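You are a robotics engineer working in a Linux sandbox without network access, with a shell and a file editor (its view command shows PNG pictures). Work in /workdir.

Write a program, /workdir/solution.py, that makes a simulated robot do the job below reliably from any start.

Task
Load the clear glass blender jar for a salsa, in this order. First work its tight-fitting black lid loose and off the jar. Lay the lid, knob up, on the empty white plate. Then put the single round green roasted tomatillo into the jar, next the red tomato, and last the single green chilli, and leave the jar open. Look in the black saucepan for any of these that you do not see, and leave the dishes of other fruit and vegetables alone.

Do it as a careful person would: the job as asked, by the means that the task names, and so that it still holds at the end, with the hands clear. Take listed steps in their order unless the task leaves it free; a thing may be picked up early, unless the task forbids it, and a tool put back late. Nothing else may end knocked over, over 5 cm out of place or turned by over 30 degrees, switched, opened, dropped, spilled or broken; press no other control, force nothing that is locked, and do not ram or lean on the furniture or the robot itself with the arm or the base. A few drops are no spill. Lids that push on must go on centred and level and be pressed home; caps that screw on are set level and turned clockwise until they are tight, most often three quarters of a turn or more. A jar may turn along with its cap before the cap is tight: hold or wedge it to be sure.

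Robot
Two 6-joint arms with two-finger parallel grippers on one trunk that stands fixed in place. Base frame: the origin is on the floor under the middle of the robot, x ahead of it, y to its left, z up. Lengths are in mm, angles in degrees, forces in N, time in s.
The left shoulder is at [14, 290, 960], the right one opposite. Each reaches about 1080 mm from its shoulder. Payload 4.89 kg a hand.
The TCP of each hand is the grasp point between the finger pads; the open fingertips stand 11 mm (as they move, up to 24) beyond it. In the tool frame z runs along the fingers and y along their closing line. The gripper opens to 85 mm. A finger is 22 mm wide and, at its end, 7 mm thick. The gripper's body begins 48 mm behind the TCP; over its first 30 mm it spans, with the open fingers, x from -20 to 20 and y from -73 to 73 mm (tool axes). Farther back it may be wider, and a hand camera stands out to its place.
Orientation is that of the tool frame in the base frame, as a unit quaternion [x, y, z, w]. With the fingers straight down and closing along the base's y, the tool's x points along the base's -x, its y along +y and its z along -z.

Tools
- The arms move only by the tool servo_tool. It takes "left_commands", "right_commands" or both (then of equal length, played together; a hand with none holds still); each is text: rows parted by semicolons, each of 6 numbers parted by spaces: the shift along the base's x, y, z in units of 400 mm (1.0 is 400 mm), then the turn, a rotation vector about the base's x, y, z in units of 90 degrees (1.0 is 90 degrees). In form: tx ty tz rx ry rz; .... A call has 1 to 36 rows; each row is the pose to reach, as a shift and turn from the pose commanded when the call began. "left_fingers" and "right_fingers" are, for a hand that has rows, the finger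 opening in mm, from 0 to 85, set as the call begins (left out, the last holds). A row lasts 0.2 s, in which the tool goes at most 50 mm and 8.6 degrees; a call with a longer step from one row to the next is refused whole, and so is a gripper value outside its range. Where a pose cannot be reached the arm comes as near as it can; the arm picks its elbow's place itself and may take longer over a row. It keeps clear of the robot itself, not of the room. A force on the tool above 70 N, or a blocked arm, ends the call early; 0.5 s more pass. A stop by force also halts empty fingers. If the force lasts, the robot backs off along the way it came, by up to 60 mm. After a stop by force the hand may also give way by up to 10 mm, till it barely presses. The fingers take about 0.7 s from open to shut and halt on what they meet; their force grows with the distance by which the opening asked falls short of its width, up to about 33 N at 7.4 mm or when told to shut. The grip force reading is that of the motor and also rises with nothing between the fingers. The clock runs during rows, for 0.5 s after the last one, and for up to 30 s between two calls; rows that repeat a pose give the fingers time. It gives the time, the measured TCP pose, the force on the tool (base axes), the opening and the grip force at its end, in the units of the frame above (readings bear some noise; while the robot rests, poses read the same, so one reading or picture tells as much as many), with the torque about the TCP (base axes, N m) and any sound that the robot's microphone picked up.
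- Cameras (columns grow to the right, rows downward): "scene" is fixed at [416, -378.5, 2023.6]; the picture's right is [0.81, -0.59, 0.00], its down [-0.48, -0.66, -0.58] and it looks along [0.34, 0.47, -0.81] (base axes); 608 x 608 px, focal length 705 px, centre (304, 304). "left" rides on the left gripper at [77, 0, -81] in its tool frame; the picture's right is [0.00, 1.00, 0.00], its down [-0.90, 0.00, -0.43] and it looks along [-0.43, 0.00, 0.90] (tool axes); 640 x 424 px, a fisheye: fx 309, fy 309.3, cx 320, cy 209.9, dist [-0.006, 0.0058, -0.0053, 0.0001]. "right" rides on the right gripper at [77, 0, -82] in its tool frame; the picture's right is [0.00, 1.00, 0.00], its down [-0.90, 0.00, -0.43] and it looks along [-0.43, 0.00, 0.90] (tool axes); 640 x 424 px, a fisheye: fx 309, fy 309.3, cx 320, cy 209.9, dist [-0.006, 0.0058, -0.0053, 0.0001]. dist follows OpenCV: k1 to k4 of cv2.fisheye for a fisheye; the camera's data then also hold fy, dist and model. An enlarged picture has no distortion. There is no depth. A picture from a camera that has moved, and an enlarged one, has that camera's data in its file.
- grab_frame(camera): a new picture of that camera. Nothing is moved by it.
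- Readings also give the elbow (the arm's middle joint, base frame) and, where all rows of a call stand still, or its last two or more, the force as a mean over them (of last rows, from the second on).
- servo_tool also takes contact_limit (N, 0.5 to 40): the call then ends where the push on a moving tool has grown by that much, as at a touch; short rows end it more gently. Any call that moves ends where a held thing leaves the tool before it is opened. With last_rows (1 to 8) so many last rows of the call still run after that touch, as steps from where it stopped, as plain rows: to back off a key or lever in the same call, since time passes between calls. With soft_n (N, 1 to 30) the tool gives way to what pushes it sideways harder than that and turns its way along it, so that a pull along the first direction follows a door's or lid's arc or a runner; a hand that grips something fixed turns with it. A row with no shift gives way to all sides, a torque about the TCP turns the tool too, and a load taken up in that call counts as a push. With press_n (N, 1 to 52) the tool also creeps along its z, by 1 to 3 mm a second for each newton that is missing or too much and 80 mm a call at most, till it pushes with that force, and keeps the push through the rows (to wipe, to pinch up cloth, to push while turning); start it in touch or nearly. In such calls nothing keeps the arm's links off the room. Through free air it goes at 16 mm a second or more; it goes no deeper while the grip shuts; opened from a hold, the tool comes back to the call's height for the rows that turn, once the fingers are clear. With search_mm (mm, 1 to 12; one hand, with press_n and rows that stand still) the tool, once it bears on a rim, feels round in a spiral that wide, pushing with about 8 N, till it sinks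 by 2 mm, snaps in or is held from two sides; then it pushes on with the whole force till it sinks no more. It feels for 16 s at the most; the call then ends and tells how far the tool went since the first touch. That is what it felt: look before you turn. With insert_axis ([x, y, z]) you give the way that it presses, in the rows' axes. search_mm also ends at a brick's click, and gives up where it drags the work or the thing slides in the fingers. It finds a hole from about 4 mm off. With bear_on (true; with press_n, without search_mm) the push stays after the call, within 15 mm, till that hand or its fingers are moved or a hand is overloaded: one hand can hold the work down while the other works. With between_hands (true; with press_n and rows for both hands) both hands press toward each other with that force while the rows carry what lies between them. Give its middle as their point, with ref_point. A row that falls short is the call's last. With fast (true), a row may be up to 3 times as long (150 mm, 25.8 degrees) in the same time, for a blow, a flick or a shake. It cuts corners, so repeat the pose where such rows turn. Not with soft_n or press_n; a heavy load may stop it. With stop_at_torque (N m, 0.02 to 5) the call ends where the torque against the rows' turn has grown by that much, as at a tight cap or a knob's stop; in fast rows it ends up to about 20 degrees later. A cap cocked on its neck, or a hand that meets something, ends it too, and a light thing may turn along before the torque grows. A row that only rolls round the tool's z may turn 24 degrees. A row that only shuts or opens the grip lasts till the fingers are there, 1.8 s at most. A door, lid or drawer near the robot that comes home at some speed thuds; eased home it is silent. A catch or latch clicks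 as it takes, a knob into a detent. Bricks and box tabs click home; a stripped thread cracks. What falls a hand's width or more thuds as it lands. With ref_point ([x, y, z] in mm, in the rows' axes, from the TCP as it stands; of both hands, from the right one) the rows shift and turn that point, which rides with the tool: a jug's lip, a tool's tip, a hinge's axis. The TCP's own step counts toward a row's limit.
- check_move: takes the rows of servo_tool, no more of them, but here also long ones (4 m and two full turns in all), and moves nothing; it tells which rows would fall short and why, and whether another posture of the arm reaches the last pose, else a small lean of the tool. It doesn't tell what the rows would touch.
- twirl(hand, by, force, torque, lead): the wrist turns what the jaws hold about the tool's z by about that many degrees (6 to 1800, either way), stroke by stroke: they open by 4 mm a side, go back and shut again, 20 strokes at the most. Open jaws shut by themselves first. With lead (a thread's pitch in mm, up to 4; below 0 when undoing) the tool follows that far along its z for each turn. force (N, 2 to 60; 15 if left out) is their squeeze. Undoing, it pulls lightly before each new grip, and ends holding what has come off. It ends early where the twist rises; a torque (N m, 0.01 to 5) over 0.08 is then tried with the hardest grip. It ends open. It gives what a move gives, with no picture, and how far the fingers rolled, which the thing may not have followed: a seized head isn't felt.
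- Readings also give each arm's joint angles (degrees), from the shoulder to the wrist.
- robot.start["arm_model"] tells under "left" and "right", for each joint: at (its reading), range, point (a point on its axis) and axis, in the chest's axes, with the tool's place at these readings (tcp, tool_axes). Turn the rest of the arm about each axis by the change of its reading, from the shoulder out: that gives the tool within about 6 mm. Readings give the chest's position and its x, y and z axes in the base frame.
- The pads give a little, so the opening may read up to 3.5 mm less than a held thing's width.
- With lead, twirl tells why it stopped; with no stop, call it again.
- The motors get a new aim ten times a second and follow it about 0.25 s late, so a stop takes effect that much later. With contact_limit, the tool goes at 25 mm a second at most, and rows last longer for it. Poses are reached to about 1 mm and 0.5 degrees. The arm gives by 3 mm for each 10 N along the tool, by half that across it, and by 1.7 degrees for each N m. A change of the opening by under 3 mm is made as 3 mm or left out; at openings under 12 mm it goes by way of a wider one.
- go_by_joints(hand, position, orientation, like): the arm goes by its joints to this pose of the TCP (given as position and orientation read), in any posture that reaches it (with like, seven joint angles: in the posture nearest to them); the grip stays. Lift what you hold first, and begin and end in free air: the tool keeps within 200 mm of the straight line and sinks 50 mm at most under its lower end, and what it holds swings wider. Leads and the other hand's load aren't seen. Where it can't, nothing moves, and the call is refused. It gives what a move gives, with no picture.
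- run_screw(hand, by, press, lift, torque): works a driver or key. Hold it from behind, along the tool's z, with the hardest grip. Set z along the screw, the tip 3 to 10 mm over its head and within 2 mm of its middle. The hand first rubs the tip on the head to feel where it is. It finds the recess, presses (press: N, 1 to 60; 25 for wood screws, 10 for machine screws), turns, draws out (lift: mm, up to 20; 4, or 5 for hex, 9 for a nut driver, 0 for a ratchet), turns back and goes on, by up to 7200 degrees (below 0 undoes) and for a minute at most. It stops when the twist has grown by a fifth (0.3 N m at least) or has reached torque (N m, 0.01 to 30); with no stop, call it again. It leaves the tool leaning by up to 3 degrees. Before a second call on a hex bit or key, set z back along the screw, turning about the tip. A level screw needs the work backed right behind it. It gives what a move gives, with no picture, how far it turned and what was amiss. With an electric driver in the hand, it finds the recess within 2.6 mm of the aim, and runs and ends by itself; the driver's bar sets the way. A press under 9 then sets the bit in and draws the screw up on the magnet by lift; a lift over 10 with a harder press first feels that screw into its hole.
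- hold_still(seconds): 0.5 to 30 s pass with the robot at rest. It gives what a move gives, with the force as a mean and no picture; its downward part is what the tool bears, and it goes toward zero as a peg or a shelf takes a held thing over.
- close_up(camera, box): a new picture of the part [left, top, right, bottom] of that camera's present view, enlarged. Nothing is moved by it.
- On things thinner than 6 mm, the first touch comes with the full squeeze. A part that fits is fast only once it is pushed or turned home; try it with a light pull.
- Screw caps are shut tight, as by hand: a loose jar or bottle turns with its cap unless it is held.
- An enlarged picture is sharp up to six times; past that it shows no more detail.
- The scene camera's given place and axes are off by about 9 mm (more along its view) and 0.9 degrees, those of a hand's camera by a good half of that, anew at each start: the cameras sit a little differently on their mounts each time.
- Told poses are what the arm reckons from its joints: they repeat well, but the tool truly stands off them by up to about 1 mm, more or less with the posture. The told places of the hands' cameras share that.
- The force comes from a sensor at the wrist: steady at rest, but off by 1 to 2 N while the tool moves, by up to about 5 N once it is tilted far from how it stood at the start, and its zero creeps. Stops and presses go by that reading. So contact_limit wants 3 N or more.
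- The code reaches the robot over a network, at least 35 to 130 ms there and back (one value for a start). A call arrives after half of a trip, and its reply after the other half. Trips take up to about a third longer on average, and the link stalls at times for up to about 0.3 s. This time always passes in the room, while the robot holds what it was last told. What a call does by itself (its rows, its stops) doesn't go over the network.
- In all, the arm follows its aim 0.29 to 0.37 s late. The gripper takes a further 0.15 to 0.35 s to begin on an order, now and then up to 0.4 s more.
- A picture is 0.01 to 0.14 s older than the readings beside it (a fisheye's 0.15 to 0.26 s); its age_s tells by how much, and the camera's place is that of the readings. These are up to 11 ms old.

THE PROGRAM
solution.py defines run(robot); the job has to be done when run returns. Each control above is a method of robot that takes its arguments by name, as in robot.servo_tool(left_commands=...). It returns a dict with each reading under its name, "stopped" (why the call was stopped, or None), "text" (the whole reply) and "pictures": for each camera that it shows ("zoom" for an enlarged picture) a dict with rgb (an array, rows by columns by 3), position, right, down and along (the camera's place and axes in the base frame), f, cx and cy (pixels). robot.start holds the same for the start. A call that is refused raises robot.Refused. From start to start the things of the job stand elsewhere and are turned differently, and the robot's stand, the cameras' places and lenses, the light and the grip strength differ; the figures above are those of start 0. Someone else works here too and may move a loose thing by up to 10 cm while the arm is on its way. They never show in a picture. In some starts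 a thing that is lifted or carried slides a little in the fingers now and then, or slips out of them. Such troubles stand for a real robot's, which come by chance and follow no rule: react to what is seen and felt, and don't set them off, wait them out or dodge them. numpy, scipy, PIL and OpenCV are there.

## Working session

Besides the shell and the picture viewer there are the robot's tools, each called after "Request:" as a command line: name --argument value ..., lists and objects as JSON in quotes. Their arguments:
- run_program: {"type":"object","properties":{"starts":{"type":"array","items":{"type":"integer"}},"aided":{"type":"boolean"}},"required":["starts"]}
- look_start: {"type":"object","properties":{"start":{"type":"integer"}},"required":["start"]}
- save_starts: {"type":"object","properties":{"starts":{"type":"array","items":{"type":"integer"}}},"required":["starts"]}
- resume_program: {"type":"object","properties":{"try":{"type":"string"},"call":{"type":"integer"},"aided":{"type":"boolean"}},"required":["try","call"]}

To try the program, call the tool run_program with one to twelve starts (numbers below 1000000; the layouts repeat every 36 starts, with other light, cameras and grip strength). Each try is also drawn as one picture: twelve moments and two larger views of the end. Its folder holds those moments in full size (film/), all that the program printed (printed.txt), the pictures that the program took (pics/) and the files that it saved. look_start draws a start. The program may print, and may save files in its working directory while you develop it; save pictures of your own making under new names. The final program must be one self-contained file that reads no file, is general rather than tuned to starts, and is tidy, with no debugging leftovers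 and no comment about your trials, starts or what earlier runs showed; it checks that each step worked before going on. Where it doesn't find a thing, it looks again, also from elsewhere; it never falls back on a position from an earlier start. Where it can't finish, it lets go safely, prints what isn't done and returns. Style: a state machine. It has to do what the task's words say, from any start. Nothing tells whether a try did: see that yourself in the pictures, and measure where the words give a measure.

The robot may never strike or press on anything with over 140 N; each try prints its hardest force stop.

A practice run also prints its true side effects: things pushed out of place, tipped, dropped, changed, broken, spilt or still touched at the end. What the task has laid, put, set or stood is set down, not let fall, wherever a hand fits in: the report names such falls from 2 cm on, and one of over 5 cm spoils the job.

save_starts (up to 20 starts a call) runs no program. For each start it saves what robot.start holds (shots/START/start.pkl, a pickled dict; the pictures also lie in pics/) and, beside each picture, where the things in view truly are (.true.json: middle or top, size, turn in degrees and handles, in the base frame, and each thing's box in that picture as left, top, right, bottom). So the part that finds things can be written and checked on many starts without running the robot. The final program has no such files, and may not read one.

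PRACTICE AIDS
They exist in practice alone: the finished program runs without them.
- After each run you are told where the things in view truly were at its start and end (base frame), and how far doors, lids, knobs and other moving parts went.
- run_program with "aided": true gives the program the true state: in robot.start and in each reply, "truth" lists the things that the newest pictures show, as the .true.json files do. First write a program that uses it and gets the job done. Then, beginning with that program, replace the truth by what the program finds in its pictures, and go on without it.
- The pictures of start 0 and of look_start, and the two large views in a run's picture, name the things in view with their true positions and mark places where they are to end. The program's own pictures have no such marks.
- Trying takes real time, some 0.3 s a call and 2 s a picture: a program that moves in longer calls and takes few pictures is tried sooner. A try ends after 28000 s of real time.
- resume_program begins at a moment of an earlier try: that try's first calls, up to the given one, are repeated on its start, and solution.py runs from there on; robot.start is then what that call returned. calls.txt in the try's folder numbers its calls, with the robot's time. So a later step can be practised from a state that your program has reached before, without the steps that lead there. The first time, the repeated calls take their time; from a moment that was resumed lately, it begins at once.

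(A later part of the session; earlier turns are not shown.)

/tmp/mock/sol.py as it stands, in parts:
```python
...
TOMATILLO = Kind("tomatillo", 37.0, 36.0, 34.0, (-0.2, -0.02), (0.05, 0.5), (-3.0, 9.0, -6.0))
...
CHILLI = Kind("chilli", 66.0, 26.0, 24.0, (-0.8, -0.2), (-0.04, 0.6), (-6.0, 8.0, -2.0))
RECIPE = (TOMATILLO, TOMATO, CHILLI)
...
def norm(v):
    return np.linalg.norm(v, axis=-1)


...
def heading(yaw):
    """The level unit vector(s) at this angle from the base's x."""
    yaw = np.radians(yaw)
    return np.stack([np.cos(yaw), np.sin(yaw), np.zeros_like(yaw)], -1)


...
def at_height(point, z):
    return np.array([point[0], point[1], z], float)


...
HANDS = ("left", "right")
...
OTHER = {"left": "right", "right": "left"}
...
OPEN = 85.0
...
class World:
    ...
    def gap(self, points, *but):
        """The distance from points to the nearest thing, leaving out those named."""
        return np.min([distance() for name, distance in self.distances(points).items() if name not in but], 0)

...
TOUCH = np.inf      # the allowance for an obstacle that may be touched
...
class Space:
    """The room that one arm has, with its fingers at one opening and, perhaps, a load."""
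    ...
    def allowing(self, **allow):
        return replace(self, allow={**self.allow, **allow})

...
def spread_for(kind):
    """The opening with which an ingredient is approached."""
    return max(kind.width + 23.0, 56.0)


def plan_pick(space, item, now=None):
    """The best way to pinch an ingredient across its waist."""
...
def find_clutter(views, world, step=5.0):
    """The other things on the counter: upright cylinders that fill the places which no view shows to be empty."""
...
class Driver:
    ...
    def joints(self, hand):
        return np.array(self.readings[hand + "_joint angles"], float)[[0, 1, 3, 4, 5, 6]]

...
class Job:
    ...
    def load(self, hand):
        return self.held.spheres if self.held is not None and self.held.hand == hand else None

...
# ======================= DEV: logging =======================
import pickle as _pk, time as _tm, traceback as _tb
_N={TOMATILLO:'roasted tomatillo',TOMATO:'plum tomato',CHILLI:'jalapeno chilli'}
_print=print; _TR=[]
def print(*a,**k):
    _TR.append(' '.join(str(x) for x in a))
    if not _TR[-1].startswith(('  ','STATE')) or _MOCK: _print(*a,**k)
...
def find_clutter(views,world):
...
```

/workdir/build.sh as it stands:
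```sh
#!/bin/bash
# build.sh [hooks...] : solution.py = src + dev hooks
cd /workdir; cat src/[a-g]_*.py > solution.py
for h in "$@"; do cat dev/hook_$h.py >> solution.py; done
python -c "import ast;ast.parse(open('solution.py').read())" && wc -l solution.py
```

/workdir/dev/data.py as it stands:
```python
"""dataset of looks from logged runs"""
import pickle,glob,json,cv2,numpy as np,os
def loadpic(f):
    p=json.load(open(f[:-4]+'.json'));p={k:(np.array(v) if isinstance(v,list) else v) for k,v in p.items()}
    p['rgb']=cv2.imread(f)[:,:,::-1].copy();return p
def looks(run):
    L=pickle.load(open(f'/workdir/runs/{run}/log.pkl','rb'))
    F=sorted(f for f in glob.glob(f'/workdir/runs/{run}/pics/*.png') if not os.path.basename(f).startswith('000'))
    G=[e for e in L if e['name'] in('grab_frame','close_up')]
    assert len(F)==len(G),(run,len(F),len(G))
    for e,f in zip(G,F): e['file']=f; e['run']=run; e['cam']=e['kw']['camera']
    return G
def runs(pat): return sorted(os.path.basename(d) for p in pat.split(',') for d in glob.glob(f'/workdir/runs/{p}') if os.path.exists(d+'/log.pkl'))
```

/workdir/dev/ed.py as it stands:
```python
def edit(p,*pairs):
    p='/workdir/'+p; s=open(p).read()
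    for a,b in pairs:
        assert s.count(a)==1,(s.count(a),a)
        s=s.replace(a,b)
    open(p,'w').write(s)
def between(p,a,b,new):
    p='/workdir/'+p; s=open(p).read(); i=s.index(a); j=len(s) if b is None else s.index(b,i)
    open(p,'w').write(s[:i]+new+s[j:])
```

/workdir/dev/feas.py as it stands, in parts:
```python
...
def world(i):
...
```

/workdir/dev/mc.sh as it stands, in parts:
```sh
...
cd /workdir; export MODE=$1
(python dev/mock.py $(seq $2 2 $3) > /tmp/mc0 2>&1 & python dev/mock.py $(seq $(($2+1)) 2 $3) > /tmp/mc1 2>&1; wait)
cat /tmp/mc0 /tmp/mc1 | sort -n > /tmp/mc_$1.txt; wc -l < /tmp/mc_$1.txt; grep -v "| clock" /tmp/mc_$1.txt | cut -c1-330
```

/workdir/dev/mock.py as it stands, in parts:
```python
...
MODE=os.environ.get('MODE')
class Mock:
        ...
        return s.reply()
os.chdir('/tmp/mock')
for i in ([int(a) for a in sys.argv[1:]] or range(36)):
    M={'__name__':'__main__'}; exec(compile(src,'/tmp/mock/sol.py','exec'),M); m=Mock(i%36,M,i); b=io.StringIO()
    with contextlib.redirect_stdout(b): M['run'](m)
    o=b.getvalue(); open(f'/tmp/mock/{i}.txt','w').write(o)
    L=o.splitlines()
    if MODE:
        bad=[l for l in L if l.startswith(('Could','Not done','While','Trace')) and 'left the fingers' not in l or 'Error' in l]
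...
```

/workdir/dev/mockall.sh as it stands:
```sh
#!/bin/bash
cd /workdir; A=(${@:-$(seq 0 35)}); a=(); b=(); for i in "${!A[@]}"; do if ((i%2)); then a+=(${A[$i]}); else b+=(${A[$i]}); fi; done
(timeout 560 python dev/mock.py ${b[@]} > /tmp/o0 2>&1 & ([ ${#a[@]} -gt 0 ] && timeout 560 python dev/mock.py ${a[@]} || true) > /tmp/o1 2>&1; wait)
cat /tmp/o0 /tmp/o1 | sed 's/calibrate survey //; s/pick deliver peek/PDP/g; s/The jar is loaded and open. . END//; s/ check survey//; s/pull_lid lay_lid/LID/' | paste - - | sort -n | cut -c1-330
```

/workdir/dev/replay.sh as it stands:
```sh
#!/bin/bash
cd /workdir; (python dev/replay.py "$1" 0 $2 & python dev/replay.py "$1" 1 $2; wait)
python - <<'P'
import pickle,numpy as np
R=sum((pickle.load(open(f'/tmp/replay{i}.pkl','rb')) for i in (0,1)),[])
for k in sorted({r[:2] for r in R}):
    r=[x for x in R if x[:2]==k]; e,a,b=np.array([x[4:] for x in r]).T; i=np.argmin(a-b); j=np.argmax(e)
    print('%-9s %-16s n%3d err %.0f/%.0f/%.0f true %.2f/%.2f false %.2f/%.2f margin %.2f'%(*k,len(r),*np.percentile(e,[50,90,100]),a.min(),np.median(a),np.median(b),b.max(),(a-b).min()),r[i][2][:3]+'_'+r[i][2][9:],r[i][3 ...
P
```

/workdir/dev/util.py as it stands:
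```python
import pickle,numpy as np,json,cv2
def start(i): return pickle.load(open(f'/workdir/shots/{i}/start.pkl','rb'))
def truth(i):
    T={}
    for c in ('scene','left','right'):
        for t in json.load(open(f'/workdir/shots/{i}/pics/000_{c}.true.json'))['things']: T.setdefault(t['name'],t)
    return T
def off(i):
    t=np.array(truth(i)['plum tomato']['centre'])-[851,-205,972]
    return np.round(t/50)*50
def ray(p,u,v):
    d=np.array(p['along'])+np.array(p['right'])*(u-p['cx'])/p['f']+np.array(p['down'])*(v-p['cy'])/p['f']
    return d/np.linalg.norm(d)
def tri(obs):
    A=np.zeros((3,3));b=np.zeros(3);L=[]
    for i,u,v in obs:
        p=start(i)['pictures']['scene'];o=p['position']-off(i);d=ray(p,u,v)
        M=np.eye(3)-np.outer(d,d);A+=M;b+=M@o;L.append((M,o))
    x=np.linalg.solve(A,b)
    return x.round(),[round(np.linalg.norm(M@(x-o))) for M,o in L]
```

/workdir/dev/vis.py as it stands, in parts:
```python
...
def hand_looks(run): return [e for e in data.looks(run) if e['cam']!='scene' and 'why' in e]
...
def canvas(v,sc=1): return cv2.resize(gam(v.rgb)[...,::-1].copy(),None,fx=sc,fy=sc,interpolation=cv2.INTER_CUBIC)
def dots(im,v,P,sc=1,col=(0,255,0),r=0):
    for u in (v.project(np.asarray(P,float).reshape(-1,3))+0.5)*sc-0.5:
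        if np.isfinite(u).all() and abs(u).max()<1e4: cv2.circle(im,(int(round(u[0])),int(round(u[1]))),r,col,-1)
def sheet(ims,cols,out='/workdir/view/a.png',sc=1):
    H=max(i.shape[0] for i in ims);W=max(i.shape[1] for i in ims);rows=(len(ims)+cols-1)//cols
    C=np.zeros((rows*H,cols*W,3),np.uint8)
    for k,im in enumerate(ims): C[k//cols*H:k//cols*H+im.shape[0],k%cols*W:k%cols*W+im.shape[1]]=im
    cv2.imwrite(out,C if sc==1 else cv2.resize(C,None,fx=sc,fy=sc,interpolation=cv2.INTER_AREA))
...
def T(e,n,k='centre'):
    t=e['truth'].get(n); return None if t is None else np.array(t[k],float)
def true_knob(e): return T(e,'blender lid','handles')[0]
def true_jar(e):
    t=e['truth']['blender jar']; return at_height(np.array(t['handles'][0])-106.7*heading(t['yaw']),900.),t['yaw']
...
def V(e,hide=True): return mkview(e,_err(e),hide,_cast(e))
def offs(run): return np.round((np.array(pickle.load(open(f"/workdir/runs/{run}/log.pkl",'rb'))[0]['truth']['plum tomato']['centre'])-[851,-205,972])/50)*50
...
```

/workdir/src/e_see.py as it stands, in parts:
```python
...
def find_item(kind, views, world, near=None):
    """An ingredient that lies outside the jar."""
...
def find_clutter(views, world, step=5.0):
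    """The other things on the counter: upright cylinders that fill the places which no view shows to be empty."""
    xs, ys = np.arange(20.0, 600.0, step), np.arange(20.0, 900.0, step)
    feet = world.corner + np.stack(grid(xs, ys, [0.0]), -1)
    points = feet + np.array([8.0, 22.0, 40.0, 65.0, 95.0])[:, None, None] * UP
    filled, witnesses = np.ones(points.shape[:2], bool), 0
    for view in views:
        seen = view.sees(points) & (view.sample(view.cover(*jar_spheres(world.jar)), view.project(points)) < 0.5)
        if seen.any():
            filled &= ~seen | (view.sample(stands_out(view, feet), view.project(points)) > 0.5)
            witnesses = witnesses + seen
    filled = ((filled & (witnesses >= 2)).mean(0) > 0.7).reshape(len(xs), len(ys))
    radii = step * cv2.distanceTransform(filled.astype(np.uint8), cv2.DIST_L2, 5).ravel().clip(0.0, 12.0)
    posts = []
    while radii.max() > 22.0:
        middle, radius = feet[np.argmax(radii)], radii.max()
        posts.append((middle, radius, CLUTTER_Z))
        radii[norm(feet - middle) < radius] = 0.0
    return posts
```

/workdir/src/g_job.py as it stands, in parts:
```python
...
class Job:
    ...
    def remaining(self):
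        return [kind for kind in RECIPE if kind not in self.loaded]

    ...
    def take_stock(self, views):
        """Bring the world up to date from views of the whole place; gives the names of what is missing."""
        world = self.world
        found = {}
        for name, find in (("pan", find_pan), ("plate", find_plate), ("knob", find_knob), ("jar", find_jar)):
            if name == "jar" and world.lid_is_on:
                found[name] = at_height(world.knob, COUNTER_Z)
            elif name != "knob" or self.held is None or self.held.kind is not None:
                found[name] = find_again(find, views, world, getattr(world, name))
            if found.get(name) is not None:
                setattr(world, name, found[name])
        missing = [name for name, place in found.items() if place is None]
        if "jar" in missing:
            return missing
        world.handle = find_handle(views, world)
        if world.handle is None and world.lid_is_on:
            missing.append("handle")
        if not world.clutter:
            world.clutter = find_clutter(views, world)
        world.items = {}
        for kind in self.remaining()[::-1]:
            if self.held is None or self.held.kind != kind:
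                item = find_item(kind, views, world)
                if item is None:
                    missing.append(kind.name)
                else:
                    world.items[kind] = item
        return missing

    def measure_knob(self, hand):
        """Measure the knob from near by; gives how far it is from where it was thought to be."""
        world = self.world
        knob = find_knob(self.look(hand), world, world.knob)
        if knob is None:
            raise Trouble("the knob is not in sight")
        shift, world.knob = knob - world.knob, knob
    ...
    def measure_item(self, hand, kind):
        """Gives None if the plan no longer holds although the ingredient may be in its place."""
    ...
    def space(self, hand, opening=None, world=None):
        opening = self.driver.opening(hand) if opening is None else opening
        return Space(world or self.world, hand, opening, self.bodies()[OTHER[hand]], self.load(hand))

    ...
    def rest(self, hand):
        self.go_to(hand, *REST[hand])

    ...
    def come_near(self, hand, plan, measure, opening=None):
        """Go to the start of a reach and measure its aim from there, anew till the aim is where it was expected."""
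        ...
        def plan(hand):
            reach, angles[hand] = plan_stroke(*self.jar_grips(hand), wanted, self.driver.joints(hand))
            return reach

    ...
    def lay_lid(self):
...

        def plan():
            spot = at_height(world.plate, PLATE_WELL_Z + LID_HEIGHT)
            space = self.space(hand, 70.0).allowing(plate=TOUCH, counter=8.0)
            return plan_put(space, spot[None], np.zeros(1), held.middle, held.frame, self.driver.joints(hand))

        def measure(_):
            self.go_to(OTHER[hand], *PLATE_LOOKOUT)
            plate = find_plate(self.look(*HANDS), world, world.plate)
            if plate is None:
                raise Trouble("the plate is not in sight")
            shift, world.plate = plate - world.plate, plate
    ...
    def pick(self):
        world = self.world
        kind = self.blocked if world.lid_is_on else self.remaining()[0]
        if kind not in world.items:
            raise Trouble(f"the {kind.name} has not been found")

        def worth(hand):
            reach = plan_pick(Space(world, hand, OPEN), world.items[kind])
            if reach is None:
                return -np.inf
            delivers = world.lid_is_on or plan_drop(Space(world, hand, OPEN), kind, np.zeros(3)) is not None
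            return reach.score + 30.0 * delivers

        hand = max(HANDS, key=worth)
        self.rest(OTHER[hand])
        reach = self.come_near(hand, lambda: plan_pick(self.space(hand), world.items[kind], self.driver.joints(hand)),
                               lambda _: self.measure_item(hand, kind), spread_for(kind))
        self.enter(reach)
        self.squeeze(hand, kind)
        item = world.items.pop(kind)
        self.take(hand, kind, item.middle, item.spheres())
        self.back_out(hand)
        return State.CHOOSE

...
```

```bash
cd /workdir && cat > dev/cl.py <<'E'
"""ghost posts in the logged surveys: cl.py pattern part"""
exec(open('/workdir/dev/vis.py').read())
import time
for run in data.runs(sys.argv[1])[int(sys.argv[2])::2]:
    G=[e for e in hand_looks(run) if e['why']=='survey']; o=offs(run)
    if 'aims' not in G[0] and 0: continue
    for g in (G[:4],G[-4:]):
        e=g[-1]; vs=[V(x) for x in g]; j,hy=true_jar(e)
        w=World(jar=j,handle=hy,knob=true_knob(e),corner=o+[648,-35,900],pan=o+[850.5,-241,947],plate=at_height(T(e,'enamel plate'),900))
        t=time.time(); c=find_clutter(vs,w); t=time.time()-t; ch=T(e,'jalapeno chilli')
        gh=[(int(m[0]-o[0]),int(m[1]-o[1]),int(r),'chilli %d'%norm((m-ch)[:2]),'plate %d'%norm((m-w.plate)[:2])) for m,r,_ in c if m[0]-o[0]-r<1040]
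        if gh: print(run,'first' if g[0] is G[0] else 'last',gh,'%.1f'%t,flush=True)
E
(python dev/cl.py '018*,019*,020*,026*,029*,030*' 0 & python dev/cl.py '018*,019*,020*,026*,029*,030*' 1; wait) 2>&1 | sort | cut -c1-250
```

```text
018_start36 last [(803, 585, 45, 'chilli 325', 'plate 53'), (763, 610, 35, 'chilli 361', 'plate 45')] 0.2
018_start37 first [(1073, 240, 42, 'chilli 286', 'plate 252')] 0.2
018_start37 first [(1073, 240, 42, 'chilli 286', 'plate 252')] 0.2
018_start42 last [(768, 495, 39, 'chilli 224', 'plate 54'), (733, 525, 32, 'chilli 270', 'plate 46'), (808, 495, 28, 'chilli 202', 'plate 64')] 0.2
019_start41 last [(788, 400, 47, 'chilli 302', 'plate 55'), (838, 400, 35, 'chilli 303', 'plate 69'), (753, 435, 26, 'chilli 341', 'plate 46')] 0.2
019_start43 last [(848, 445, 56, 'chilli 325', 'plate 26'), (798, 475, 39, 'chilli 345', 'plate 43')] 0.2
019_start44 last [(848, 610, 47, 'chilli 462', 'plate 76'), (808, 640, 25, 'chilli 490', 'plate 69')] 0.2
019_start45 last [(843, 670, 60, 'chilli 529', 'plate 46'), (883, 625, 54, 'chilli 484', 'plate 77')] 0.2
019_start48 last [(873, 595, 45, 'chilli 480', 'plate 36'), (833, 620, 26, 'chilli 504', 'plate 45')] 0.2
019_start49 last [(718, 585, 42, 'chilli 497', 'plate 81'), (763, 570, 35, 'chilli 464', 'plate 93'), (668, 600, 30, 'chilli 535', 'plate 99')] 0.2
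019_start53 last [(738, 580, 60, 'chilli 407', 'plate 50'), (798, 580, 40, 'chilli 414', 'plate 54'), (668, 585, 30, 'chilli 414', 'plate 103')] 0.2
019_start66 first [(1083, 450, 60, 'chilli 401', 'plate 264'), (1063, 240, 50, 'chilli 208', 'plate 259')] 0.2
019_start66 last [(818, 355, 60, 'chilli 249', 'plate 17'), (1083, 445, 60, 'chilli 485', 'plate 262'), (1098, 215, 60, 'chilli 392', 'plate 302'), (1053, 255, 39, 'chilli 361', 'plate 243'), (853, 305, 28, 'chilli 224', 'plate 60'), (823, 295, 25, '
020_start50 last [(783, 515, 55, 'chilli 376', 'plate 33'), (738, 550, 30, 'chilli 408', 'plate 48')] 0.2
020_start51 last [(898, 555, 39, 'chilli 489', 'plate 72'), (833, 615, 31, 'chilli 550', 'plate 47'), (848, 585, 31, 'chilli 519', 'plate 50')] 0.2
020_start52 last [(878, 510, 42, 'chilli 423', 'plate 56'), (838, 545, 38, 'chilli 465', 'plate 40')] 0.2
020_start54 last [(748, 395, 42, 'chilli 348', 'plate 37')] 0.2
020_start55 last [(838, 580, 43, 'chilli 549', 'plate 51'), (793, 590, 28, 'chilli 554', 'plate 51')] 0.2
020_start56 last [(778, 435, 46, 'chilli 353', 'plate 38'), (823, 420, 31, 'chilli 332', 'plate 65'), (738, 460, 26, 'chilli 387', 'plate 47')] 0.2
020_start57 last [(763, 375, 45, 'chilli 265', 'plate 23'), (718, 390, 24, 'chilli 282', 'plate 55')] 0.2
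020_start58 last [(778, 480, 59, 'chilli 248', 'plate 23'), (723, 505, 31, 'chilli 273', 'plate 46'), (778, 420, 25, 'chilli 189', 'plate 82'), (813, 430, 24, 'chilli 207', 'plate 84')] 0.2
020_start59 last [(788, 495, 42, 'chilli 405', 'plate 41'), (833, 490, 28, 'chilli 401', 'plate 58'), (748, 515, 24, 'chilli 427', 'plate 53')] 0.2
020_start60 first [(1063, 250, 45, 'chilli 323', 'plate 443')] 0.2
020_start60 last [(1098, 450, 60, 'chilli 452', 'plate 346'), (758, 545, 58, 'chilli 493', 'plate 53'), (1068, 245, 46, 'chilli 273', 'plate 450'), (813, 515, 35, 'chilli 454', 'plate 83')] 0.2
020_start61 first [(1068, 250, 42, 'chilli 163', 'plate 432'), (1058, 445, 24, 'chilli 167', 'plate 312')] 0.2
020_start61 last [(753, 520, 50, 'chilli 440', 'plate 43'), (1073, 245, 42, 'chilli 338', 'plate 439'), (808, 515, 28, 'chilli 436', 'plate 60'), (668, 515, 25, 'chilli 448', 'plate 110'), (1063, 445, 24, 'chilli 463', 'plate 316')] 0.2
020_start62 last [(798, 565, 30, 'chilli 484', 'plate 79')] 0.2
026_start63 last [(753, 625, 43, 'chilli 319', 'plate 42'), (798, 620, 28, 'chilli 306', 'plate 54')] 0.2
026_start64 last [(728, 520, 28, 'chilli 463', 'plate 35'), (768, 510, 26, 'chilli 441', 'plate 45')] 0.2
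026_start65 last [(798, 450, 45, 'chilli 387', 'plate 36'), (763, 480, 36, 'chilli 417', 'plate 39'), (843, 435, 25, 'chilli 376', 'plate 65')] 0.2
026_start67 last [(828, 465, 54, 'chilli 394', 'plate 30')] 0.2
026_start68 last [(818, 650, 59, 'chilli 455', 'plate 50'), (878, 630, 28, 'chilli 450', 'plate 65')] 0.2
026_start69 first [(1063, 420, 26, 'chilli 169', 'plate 391')] 0.2
026_start69 last [(768, 670, 60, 'chilli 617', 'plate 58'), (823, 640, 50, 'chilli 583', 'plate 76'), (778, 730, 25, 'chilli 676', 'plate 31'), (813, 710, 24, 'chilli 653', 'plate 8')] 0.2
026_start70 last [(758, 370, 39, 'chilli 305', 'plate 62'), (733, 405, 35, 'chilli 345', 'plate 36')] 0.2
026_start71 last [(823, 500, 40, 'chilli 383', 'plate 54'), (783, 535, 32, 'chilli 429', 'plate 48'), (863, 490, 30, 'chilli 363', 'plate 72')] 0.2
026_start93 last [(768, 385, 59, 'chilli 245', 'plate 12')] 0.2
026_start94 last [(768, 480, 52, 'chilli 349', 'plate 22')] 0.2
026_start95 last [(803, 480, 45, 'chilli 368', 'plate 56'), (768, 510, 38, 'chilli 402', 'plate 38'), (853, -15, 24, 'chilli 130', 'plate 553')] 0.2
029_start130 last [(778, 475, 60, 'chilli 267', 'plate 28'), (723, 505, 35, 'chilli 294', 'plate 46'), (823, 435, 24, 'chilli 241', 'plate 86')] 0.2
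029_start73 first [(1098, 470, 60, 'chilli 488', 'plate 280'), (1063, 240, 43, 'chilli 279', 'plate 243')] 0.2
029_start73 last [(808, 375, 53, 'chilli 252', 'plate 46'), (1063, 245, 42, 'chilli 384', 'plate 240'), (833, 325, 38, 'chilli 224', 'plate 25'), (848, 415, 25, 'chilli 306', 'plate 68'), (1043, 455, 24, 'chilli 465', 'plate 225')] 0.2
029_start74 last [(793, 435, 60, 'chilli 192', 'plate 17'), (843, 400, 42, 'chilli 132', 'plate 44'), (738, 465, 32, 'chilli 254', 'plate 79'), (808, 375, 30, 'chilli 161', 'plate 54'), (853, 445, 25, 'chilli 145', 'plate 46'), (843, 470, 24, 'chilli
029_start75 last [(813, 400, 48, 'chilli 188', 'plate 40'), (778, 435, 37, 'chilli 234', 'plate 40'), (858, 380, 24, 'chilli 158', 'plate 72')] 0.2
029_start76 last [(733, 660, 60, 'chilli 354', 'plate 58'), (793, 650, 38, 'chilli 328', 'plate 65'), (758, 715, 31, 'chilli 399', 'plate 9'), (668, 670, 25, 'chilli 391', 'plate 104'), (783, 695, 24, 'chilli 374', 'plate 22')] 0.2
029_start77 last [(803, 415, 57, 'chilli 353', 'plate 40'), (753, 445, 32, 'chilli 390', 'plate 43')] 0.2
029_start78 last [(783, 485, 46, 'chilli 369', 'plate 65'), (743, 510, 32, 'chilli 410', 'plate 50'), (718, 535, 24, 'chilli 444', 'plate 57')] 0.2
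029_start79 last [(843, 445, 52, 'chilli 306', 'plate 25'), (798, 475, 37, 'chilli 329', 'plate 43'), (878, 485, 31, 'chilli 354', 'plate 39')] 0.2
029_start80 last [(868, 610, 51, 'chilli 490', 'plate 75'), (813, 650, 43, 'chilli 529', 'plate 59'), (813, 605, 26, 'chilli 484', 'plate 93')] 0.2
029_start83 last [(763, 565, 60, 'chilli 412', 'plate 55'), (818, 540, 38, 'chilli 379', 'plate 82')] 0.2
029_start89 last [(738, 580, 60, 'chilli 384', 'plate 50'), (798, 580, 42, 'chilli 388', 'plate 54')] 0.2
029_start99 last [(758, 615, 35, 'chilli 350', 'plate 50'), (803, 620, 28, 'chilli 352', 'plate 57'), (728, 635, 24, 'chilli 375', 'plate 49')] 0.2
030_start144 last [(768, 575, 42, 'chilli 506', 'plate 70'), (813, 565, 26, 'chilli 481', 'plate 74')] 0.2
030_start147 last [(808, 400, 46, 'chilli 192', 'plate 41'), (773, 435, 32, 'chilli 233', 'plate 45')] 0.2
030_start150 last [(763, 495, 38, 'chilli 337', 'plate 55'), (733, 520, 31, 'chilli 373', 'plate 50'), (793, 470, 28, 'chilli 300', 'plate 82')] 0.2
030_start154 last [(878, 495, 55, 'chilli 378', 'plate 43'), (833, 530, 47, 'chilli 407', 'plate 32')] 0.2
030_start155 first [(1043, 195, 24, 'chilli 5', 'plate 493')] 0.2
030_start155 last [(748, 570, 50, 'chilli 471', 'plate 59'), (803, 565, 42, 'chilli 435', 'plate 53'), (1048, 200, 26, 'chilli 7', 'plate 491')] 0.2
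030_start159 last [(863, 590, 45, 'chilli 544', 'plate 38'), (898, 555, 38, 'chilli 514', 'plate 72')] 0.2
030_start161 last [(753, 580, 59, 'chilli 388', 'plate 44'), (813, 595, 30, 'chilli 411', 'plate 56'), (693, 570, 24, 'chilli 379', 'plate 88')] 0.2
030_start166 last [(768, 485, 60, 'chilli 272', 'plate 17'), (768, 425, 28, 'chilli 212', 'plate 77'), (708, 500, 24, 'chilli 286', 'plate 61'), (808, 530, 24, 'chilli 323', 'plate 48')] 0.2
030_start171 last [(783, 630, 53, 'chilli 357', 'plate 38'), (738, 660, 42, 'chilli 392', 'plate 30')] 0.2
030_start172 last [(768, 520, 57, 'chilli 425', 'plate 37'), (718, 550, 35, 'chilli 470', 'plate 29')] 0.2
030_start173 last [(803, 440, 43, 'chilli 399', 'plate 46'), (768, 470, 35, 'chilli 428', 'plate 37'), (848, 445, 28, 'chilli 410', 'plate 61')] 0.2
030_start179 last [(833, 500, 45, 'chilli 439', 'plate 54'), (798, 535, 42, 'chilli 481', 'plate 35')] 0.2
```

```bash
cd /workdir && python - <<'E'
exec(open('dev/ed.py').read())
edit('src/e_see.py',
('''    """The other things on the counter: upright cylinders that fill the places which no view shows to be empty."""''',
 '''    """The unknown things on the counter: upright cylinders that fill the places which no view shows to be empty."""'''),
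("""    filled = ((filled & (witnesses >= 2)).mean(0) > 0.7).reshape(len(xs), len(ys))
""","""    is_unknown = world.gap(points[0], "counter", "stove", "clutter") > 12.0
    filled = (is_unknown & ((filled & (witnesses >= 2)).mean(0) > 0.7)).reshape(len(xs), len(ys))
"""))
edit('src/g_job.py',
("""        if not world.clutter:
            world.clutter = find_clutter(views, world)
        world.items = {}
        for kind in self.remaining()[::-1]:
""","""        world.items = {}
        self.map_clutter(views)
        for kind in self.remaining()[::-1]:
"""),
("""                    world.items[kind] = item
        return missing
""","""                    world.items[kind] = item
        self.map_clutter(views)
        return missing

    def map_clutter(self, views):
        \"\"\"Clutter is whatever is not known, and it takes the views of both hands to tell where it stands.\"\"\"
        if self.held is None:
            self.world.clutter = find_clutter(views, self.world)
"""))
E
cat > dev/cl.py <<'E'
"""clutter maps of the logged surveys: cl.py pattern part"""
exec(open('/workdir/dev/vis.py').read())
OUT={}
for run in data.runs(sys.argv[1])[int(sys.argv[2])::2]:
    G=[e for e in hand_looks(run) if e['why']=='survey']; o=offs(run)
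    for k,g in enumerate((G[:4],G[-4:])):
        e=g[-1]; vs=[V(x) for x in g]; j,hy=true_jar(e); ch=T(e,'jalapeno chilli')
        w=World(jar=j,handle=hy,knob=true_knob(e),corner=o+[648,-35,900],pan=o+[850.5,-241,947],plate=at_height(T(e,'enamel plate'),900))
        w.clutter=find_clutter(vs,w)
        if norm((ch-j)[:2])>60:
            it=find_item(CHILLI,vs,w)
            if it is None or norm(it.middle-ch)>20: print(run,'CHILLI',it)
            else: w.items[CHILLI]=it
        c=find_clutter(vs,w)
        if k==0: OUT[run]=c
        gh=[(int(m[0]-o[0]),int(m[1]-o[1]),int(r),'chilli %d'%norm((m-ch)[:2]),'plate %d'%norm((m-w.plate)[:2])) for m,r,_ in c if m[0]-o[0]<1050]
        if gh: print(run,k,gh,flush=True)
pickle.dump(OUT,open(f'/tmp/clut{sys.argv[2]}.pkl','wb'))
E
(python dev/cl.py '018*,019*,020*,026*,029*,030*' 0 & python dev/cl.py '018*,019*,020*,026*,029*,030*' 1; wait) 2>&1 | sort | cut -c1-250
```

```text
026_start72 CHILLI Item(kind=Kind(name='chilli', length=66.0, width=26.0, height=24.0, reds=(-0.8, -0.2), yellows=(-0.04, 0.6), tone=(-6.0, 8.0, -2.0)), middle=array([918.6 , 258.75, 912.  ]), yaw=np.float64(156.20000000000002))
026_start95 1 [(853, -15, 24, 'chilli 130', 'plate 553')]
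029_start73 1 [(1043, 455, 24, 'chilli 465', 'plate 225')]
```

```bash
cd /workdir && python - <<'E'
s=open('dev/mock.py').read()
s=s.replace("""    M={'__name__':'__main__'}; exec(compile(src,'/tmp/mock/sol.py','exec'),M); m=Mock(i%36,M,i); b=io.StringIO()
""","""    M={'__name__':'__main__'}; exec(compile(src,'/tmp/mock/sol.py','exec'),M); m=Mock(i%36,M,i); b=io.StringIO()
    if MAPS:
        c=[v for k,v in MAPS.items() if int(k.split('start')[1])==i] or [v for k,v in MAPS.items() if int(k.split('start')[1])%36==i%36]
        if c: M['find_clutter']=lambda views,world,c=c[i//36%len(c)]: c
""")
s=s.replace("os.chdir('/tmp/mock')","import pickle\nMAPS=pickle.load(open('/workdir/dev/maps.pkl','rb'))\nos.chdir('/tmp/mock')")
open('dev/mock.py','w').write(s)
import pickle
M={**pickle.load(open('/tmp/clut0.pkl','rb')),**pickle.load(open('/tmp/clut1.pkl','rb'))}
pickle.dump(M,open('dev/maps.pkl','wb'))
print(len(M), ' '.join(sorted({k.split('start')[1] for k in M},key=int)))
open('/tmp/list.txt','w').write(' '.join(sorted({k.split('start')[1] for k in M},key=int)))
E
(A=($(cat /tmp/list.txt)); a=(); b=(); for i in "${!A[@]}"; do if ((i%2)); then a+=(${A[$i]}); else b+=(${A[$i]}); fi; done
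MODE=none python dev/mock.py ${a[@]} > /tmp/m0 2>&1 & MODE=none python dev/mock.py ${b[@]} > /tmp/m1 2>&1; wait; cat /tmp/m0 /tmp/m1 | sort -n | grep -v "slides 0 | clock.*troubles 0" | cut -c1-250; cat /tmp/m0 /tmp/m1 | wc -l)
```

```text
64 36 37 38 39 40 41 42 43 44 45 46 47 48 49 50 51 52 53 54 55 56 57 58 59 60 61 62 63 64 65 66 67 68 69 70 71 72 73 74 75 76 77 78 79 80 83 89 93 94 95 99 130 144 147 150 154 155 159 161 166 171 172 173 179
Still running in the background as job /tmp/bash_jobs.1000/a07150bf6086 (pid 8672).
```

```bash
cat /tmp/bash_jobs.1000/a07150bf6086/stdout | tail -n +2
```

```text
39  slides 2 | clock 270 calls 135 cpu 14 troubles 0
46  slides 1 | clock 181 calls 101 cpu 25 troubles 0
47  slides 2 | clock 256 calls 133 cpu 26 troubles 0
53  slides 2 | clock 287 calls 150 cpu 28 troubles 0
58  slides 2 | clock 255 calls 133 cpu 29 troubles 0
63  slides 2 | clock 281 calls 150 cpu 31 troubles 0
75  slides 2 | clock 271 calls 135 cpu 15 troubles 0
83  slides 2 | clock 256 calls 133 cpu 26 troubles 0
89  slides 2 | clock 287 calls 150 cpu 28 troubles 0
94  slides 2 | clock 255 calls 133 cpu 28 troubles 0
99  slides 2 | clock 281 calls 150 cpu 32 troubles 0
130  slides 2 | clock 255 calls 133 cpu 26 troubles 0
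147  slides 2 | clock 271 calls 135 cpu 16 troubles 0
154  slides 1 | clock 182 calls 101 cpu 22 troubles 0
155  slides 2 | clock 256 calls 133 cpu 23 troubles 0
161  slides 2 | clock 287 calls 150 cpu 25 troubles 0
166  slides 2 | clock 255 calls 133 cpu 25 troubles 0
171  slides 2 | clock 281 calls 150 cpu 30 troubles 0
64
```

```bash
cd /workdir && python - <<'E'
s=open('dev/mock.py').read()
s=s.replace("""    with contextlib.redirect_stdout(b): M['run'](m)
""","""    if os.environ.get('NOISE'):
        rng=np.random.default_rng(i); f0=M['find_item']; co=M['find_corner']; dc=np.r_[rng.normal(0,4,2),0]; dm=np.r_[rng.normal(0,4,2),0]; cl=M['find_clutter']
        def fi(kind,*a,f0=f0,M=M,rng=rng):
            it=f0(kind,*a)
            if it is not None: it.middle=it.middle+np.r_[rng.normal(0,2.5,2),0]-(7*M['heading'](it.yaw) if kind.name=='chilli' else 0); it.yaw+=rng.normal(0,5)
            return it
        M['find_item']=fi; M['find_corner']=lambda v,co=co,dc=dc: co(v)+dc
        M['find_clutter']=lambda v,w,cl=cl,dm=dm,dr=rng.uniform(-2,8): [(p+dm,r+dr,t) for p,r,t in cl(v,w)]
    with contextlib.redirect_stdout(b): M['run'](m)
""")
open('dev/mock.py','w').write(s)
E
cat > dev/hard.sh <<'E'
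#!/bin/bash
# hard.sh first_round last_round layouts...
cd /workdir; export NOISE=1 MODE=${MODE:-none}; f=$1; l=$2; shift 2; A=(); for k in $(seq $f $l); do for x in "$@"; do A+=($((k*36+x))); done; done
a=(); b=(); for i in "${!A[@]}"; do if ((i%2)); then a+=(${A[$i]}); else b+=(${A[$i]}); fi; done
python dev/mock.py ${a[@]} > /tmp/h0 2>&1 & python dev/mock.py ${b[@]} > /tmp/h1 2>&1; wait
cat /tmp/h0 /tmp/h1 | awk '{print $1%36, $0}' | sort -n | grep -v "| clock.*troubles 0" | cut -c1-300; cat /tmp/h0 /tmp/h1 | wc -l
E
chmod +x dev/hard.sh; dev/hard.sh 10 14 3 10 11 17 22 27 29
```

```text
17 449  slides 2 | Could not pick an ingredient up: the fingers missed the chilli. clock 319 calls 171 cpu 26 troubles 1
35
```

```bash
cd /workdir && timeout 570 dev/replay.sh '029*,030*' in,tomatillo,tomato,chilli 2>&1 | cut -c1-200
```

```text
chilli    measure_item     n 30 err 9/13/16 true 0.53/0.71 false 0.00/0.45 margin 0.22 030_171 045_l | worst 029_83 145_l
chilli    survey           n 56 err 8/10/14 true 0.53/0.63 false 0.00/0.00 margin 0.53 030_147 027_r | worst 030_144 027_r
in        chilli0          n 50 err 0/0/0 true 0.00/0.00 false 0.00/0.14 margin 0.00 029_130 082_l | worst 029_130 082_l
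in        chilli1          n 22 err 0/0/0 true 0.93/1.00 false 1.00/1.00 margin 0.00 029_130 125_l | worst 029_130 125_l
in        tomatillo0       n  4 err 0/0/0 true 0.00/0.00 false 0.00/0.00 margin 0.00 029_74 102_r | worst 029_74 102_r
in        tomatillo1       n 68 err 0/0/0 true 0.36/1.00 false 1.00/1.00 margin 0.00 029_130 082_l | worst 029_130 082_l
in        tomato0          n 27 err 0/0/0 true 0.00/0.00 false 0.00/0.00 margin 0.00 029_130 082_l | worst 029_130 082_l
in        tomato1          n 45 err 0/0/0 true 1.00/1.00 false 1.00/1.00 margin 0.00 029_130 104_l | worst 029_130 104_l
tomatillo measure_item     n 25 err 1/2/3 true 0.48/0.58 false 0.00/0.00 margin 0.48 030_150 095_r | worst 029_79 097_l
tomatillo survey           n 42 err 3/8/999 true 0.40/0.51 false 0.00/0.37 margin 0.13 029_74 152_r | worst 029_74 152_r
tomato    measure_item     n 33 err 2/3/5 true 0.58/0.65 false 0.00/0.00 margin 0.58 029_75 086_r | worst 030_173 088_r
tomato    survey           n 42 err 2/4/6 true 0.53/0.59 false 0.27/0.39 margin 0.19 029_76 027_r | worst 030_173 027_r
```

```bash
cd /workdir && cat > dev/w3.py <<'E'
exec(open('/workdir/dev/vis.py').read())
run='029_start74'; o=offs(run)
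G=[e for e in hand_looks(run) if e['why']=='survey']; g=G[4:8]; e=g[-1]; vs=[V(x) for x in g]; j,hy=true_jar(e)
w=World(jar=j,handle=hy,knob=true_knob(e),corner=o+[648,-35,900],pan=o+[850.5,-241,947],plate=at_height(T(e,'enamel plate'),900))
w.clutter=find_clutter(vs,w)
for k in RECIPE[::-1]: w.items[k]=find_item(k,vs,w)
w.clutter=find_clutter(vs,w); print([(int(m[0]),int(m[1]),int(r)) for m,r,_ in w.clutter], w.items[TOMATILLO].middle, T(e,'roasted tomatillo'))
for al in ({},{'clutter':8},{'clutter':16},{'clutter':30},{'clutter':TOUCH},{'chilli':TOUCH},{'chilli':TOUCH,'clutter':8},{'chilli':TOUCH,'clutter':16}):
    r=plan_pick(Space(w,'left',OPEN,allow=al),w.items[TOMATILLO]); print(al,r and (round(r.score,1),np.round(r.frame[:,2],2)))
ims=[]
for v in vs:
    im=canvas(v)
    for m,r,_ in w.clutter: dots(im,v,m+r*heading(np.arange(0,360,6.)))
    ims.append(im)
sheet(ims,2)
E
python dev/w3.py
```

```text
[(1168, 370, 60), (1188, 310, 60), (1203, -65, 60), (1213, -5, 60), (1233, 350, 60), (1243, 285, 60), (1108, 145, 46), (1238, 50, 35), (1108, 375, 35), (1153, 0, 26), (1128, 415, 25)] [1103.95  307.85  917.  ] [1110.  313.  915.]
{} None
{'clutter': 8} (np.float64(-10.5), array([ 0.73,  0.22, -0.64]))
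{'clutter': 16} (np.float64(1.0), array([ 0.76,  0.12, -0.64]))
{'clutter': 30} (np.float64(5.8), array([ 0.76,  0.12, -0.64]))
{'clutter': inf} (np.float64(8.6), array([ 0.74, -0.18, -0.64]))
{'chilli': inf} None
{'chilli': inf, 'clutter': 8} (np.float64(-10.5), array([ 0.73,  0.22, -0.64]))
{'chilli': inf, 'clutter': 16} (np.float64(4.2), array([ 0.76,  0.12, -0.64]))
```

View /workdir/view/a.png

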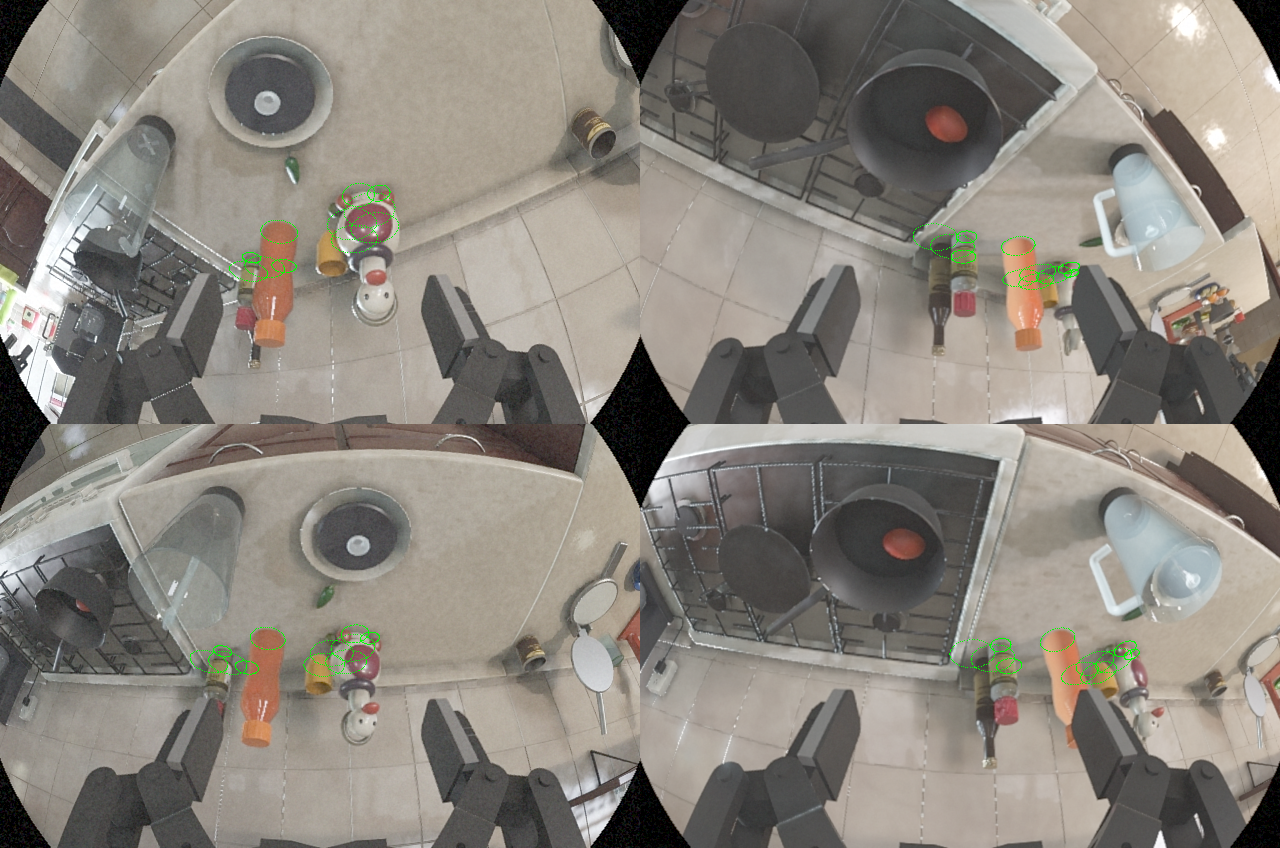

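```bash
cd /workdir && python - <<'E'
exec(open('dev/ed.py').read())
edit('src/g_job.py',
("""        hand = max(HANDS, key=worth)
        self.rest(OTHER[hand])
        reach = self.come_near(hand, lambda: plan_pick(self.space(hand), world.items[kind], self.driver.joints(hand)),
                               lambda _: self.measure_item(hand, kind), spread_for(kind))
""","""        def plan():
            \"\"\"Clutter is mapped generously, so a hand that finds no other grip may come nearer to it.\"\"\"
            spaces = (self.space(hand).allowing(clutter=nearer) for nearer in (0.0, 8.0, 16.0))
            reaches = (plan_pick(space, world.items[kind], self.driver.joints(hand)) for space in spaces)
            return next(filter(None, reaches), None)

        hand = max(HANDS, key=worth)
        self.rest(OTHER[hand])
        reach = self.come_near(hand, plan, lambda _: self.measure_item(hand, kind), spread_for(kind))
"""))
E
dev/mockall.sh 1 11 && ./build.sh log
```

```text
1 LID PDP PDP PDP	     /  clock 184 calls 101 cpu 18 troubles 0
11 slide_jar pick set_down slide_jar LID PDP PDP PDP	     /  clock 256 calls 133 cpu 23 troubles 0
2018 solution.py
```

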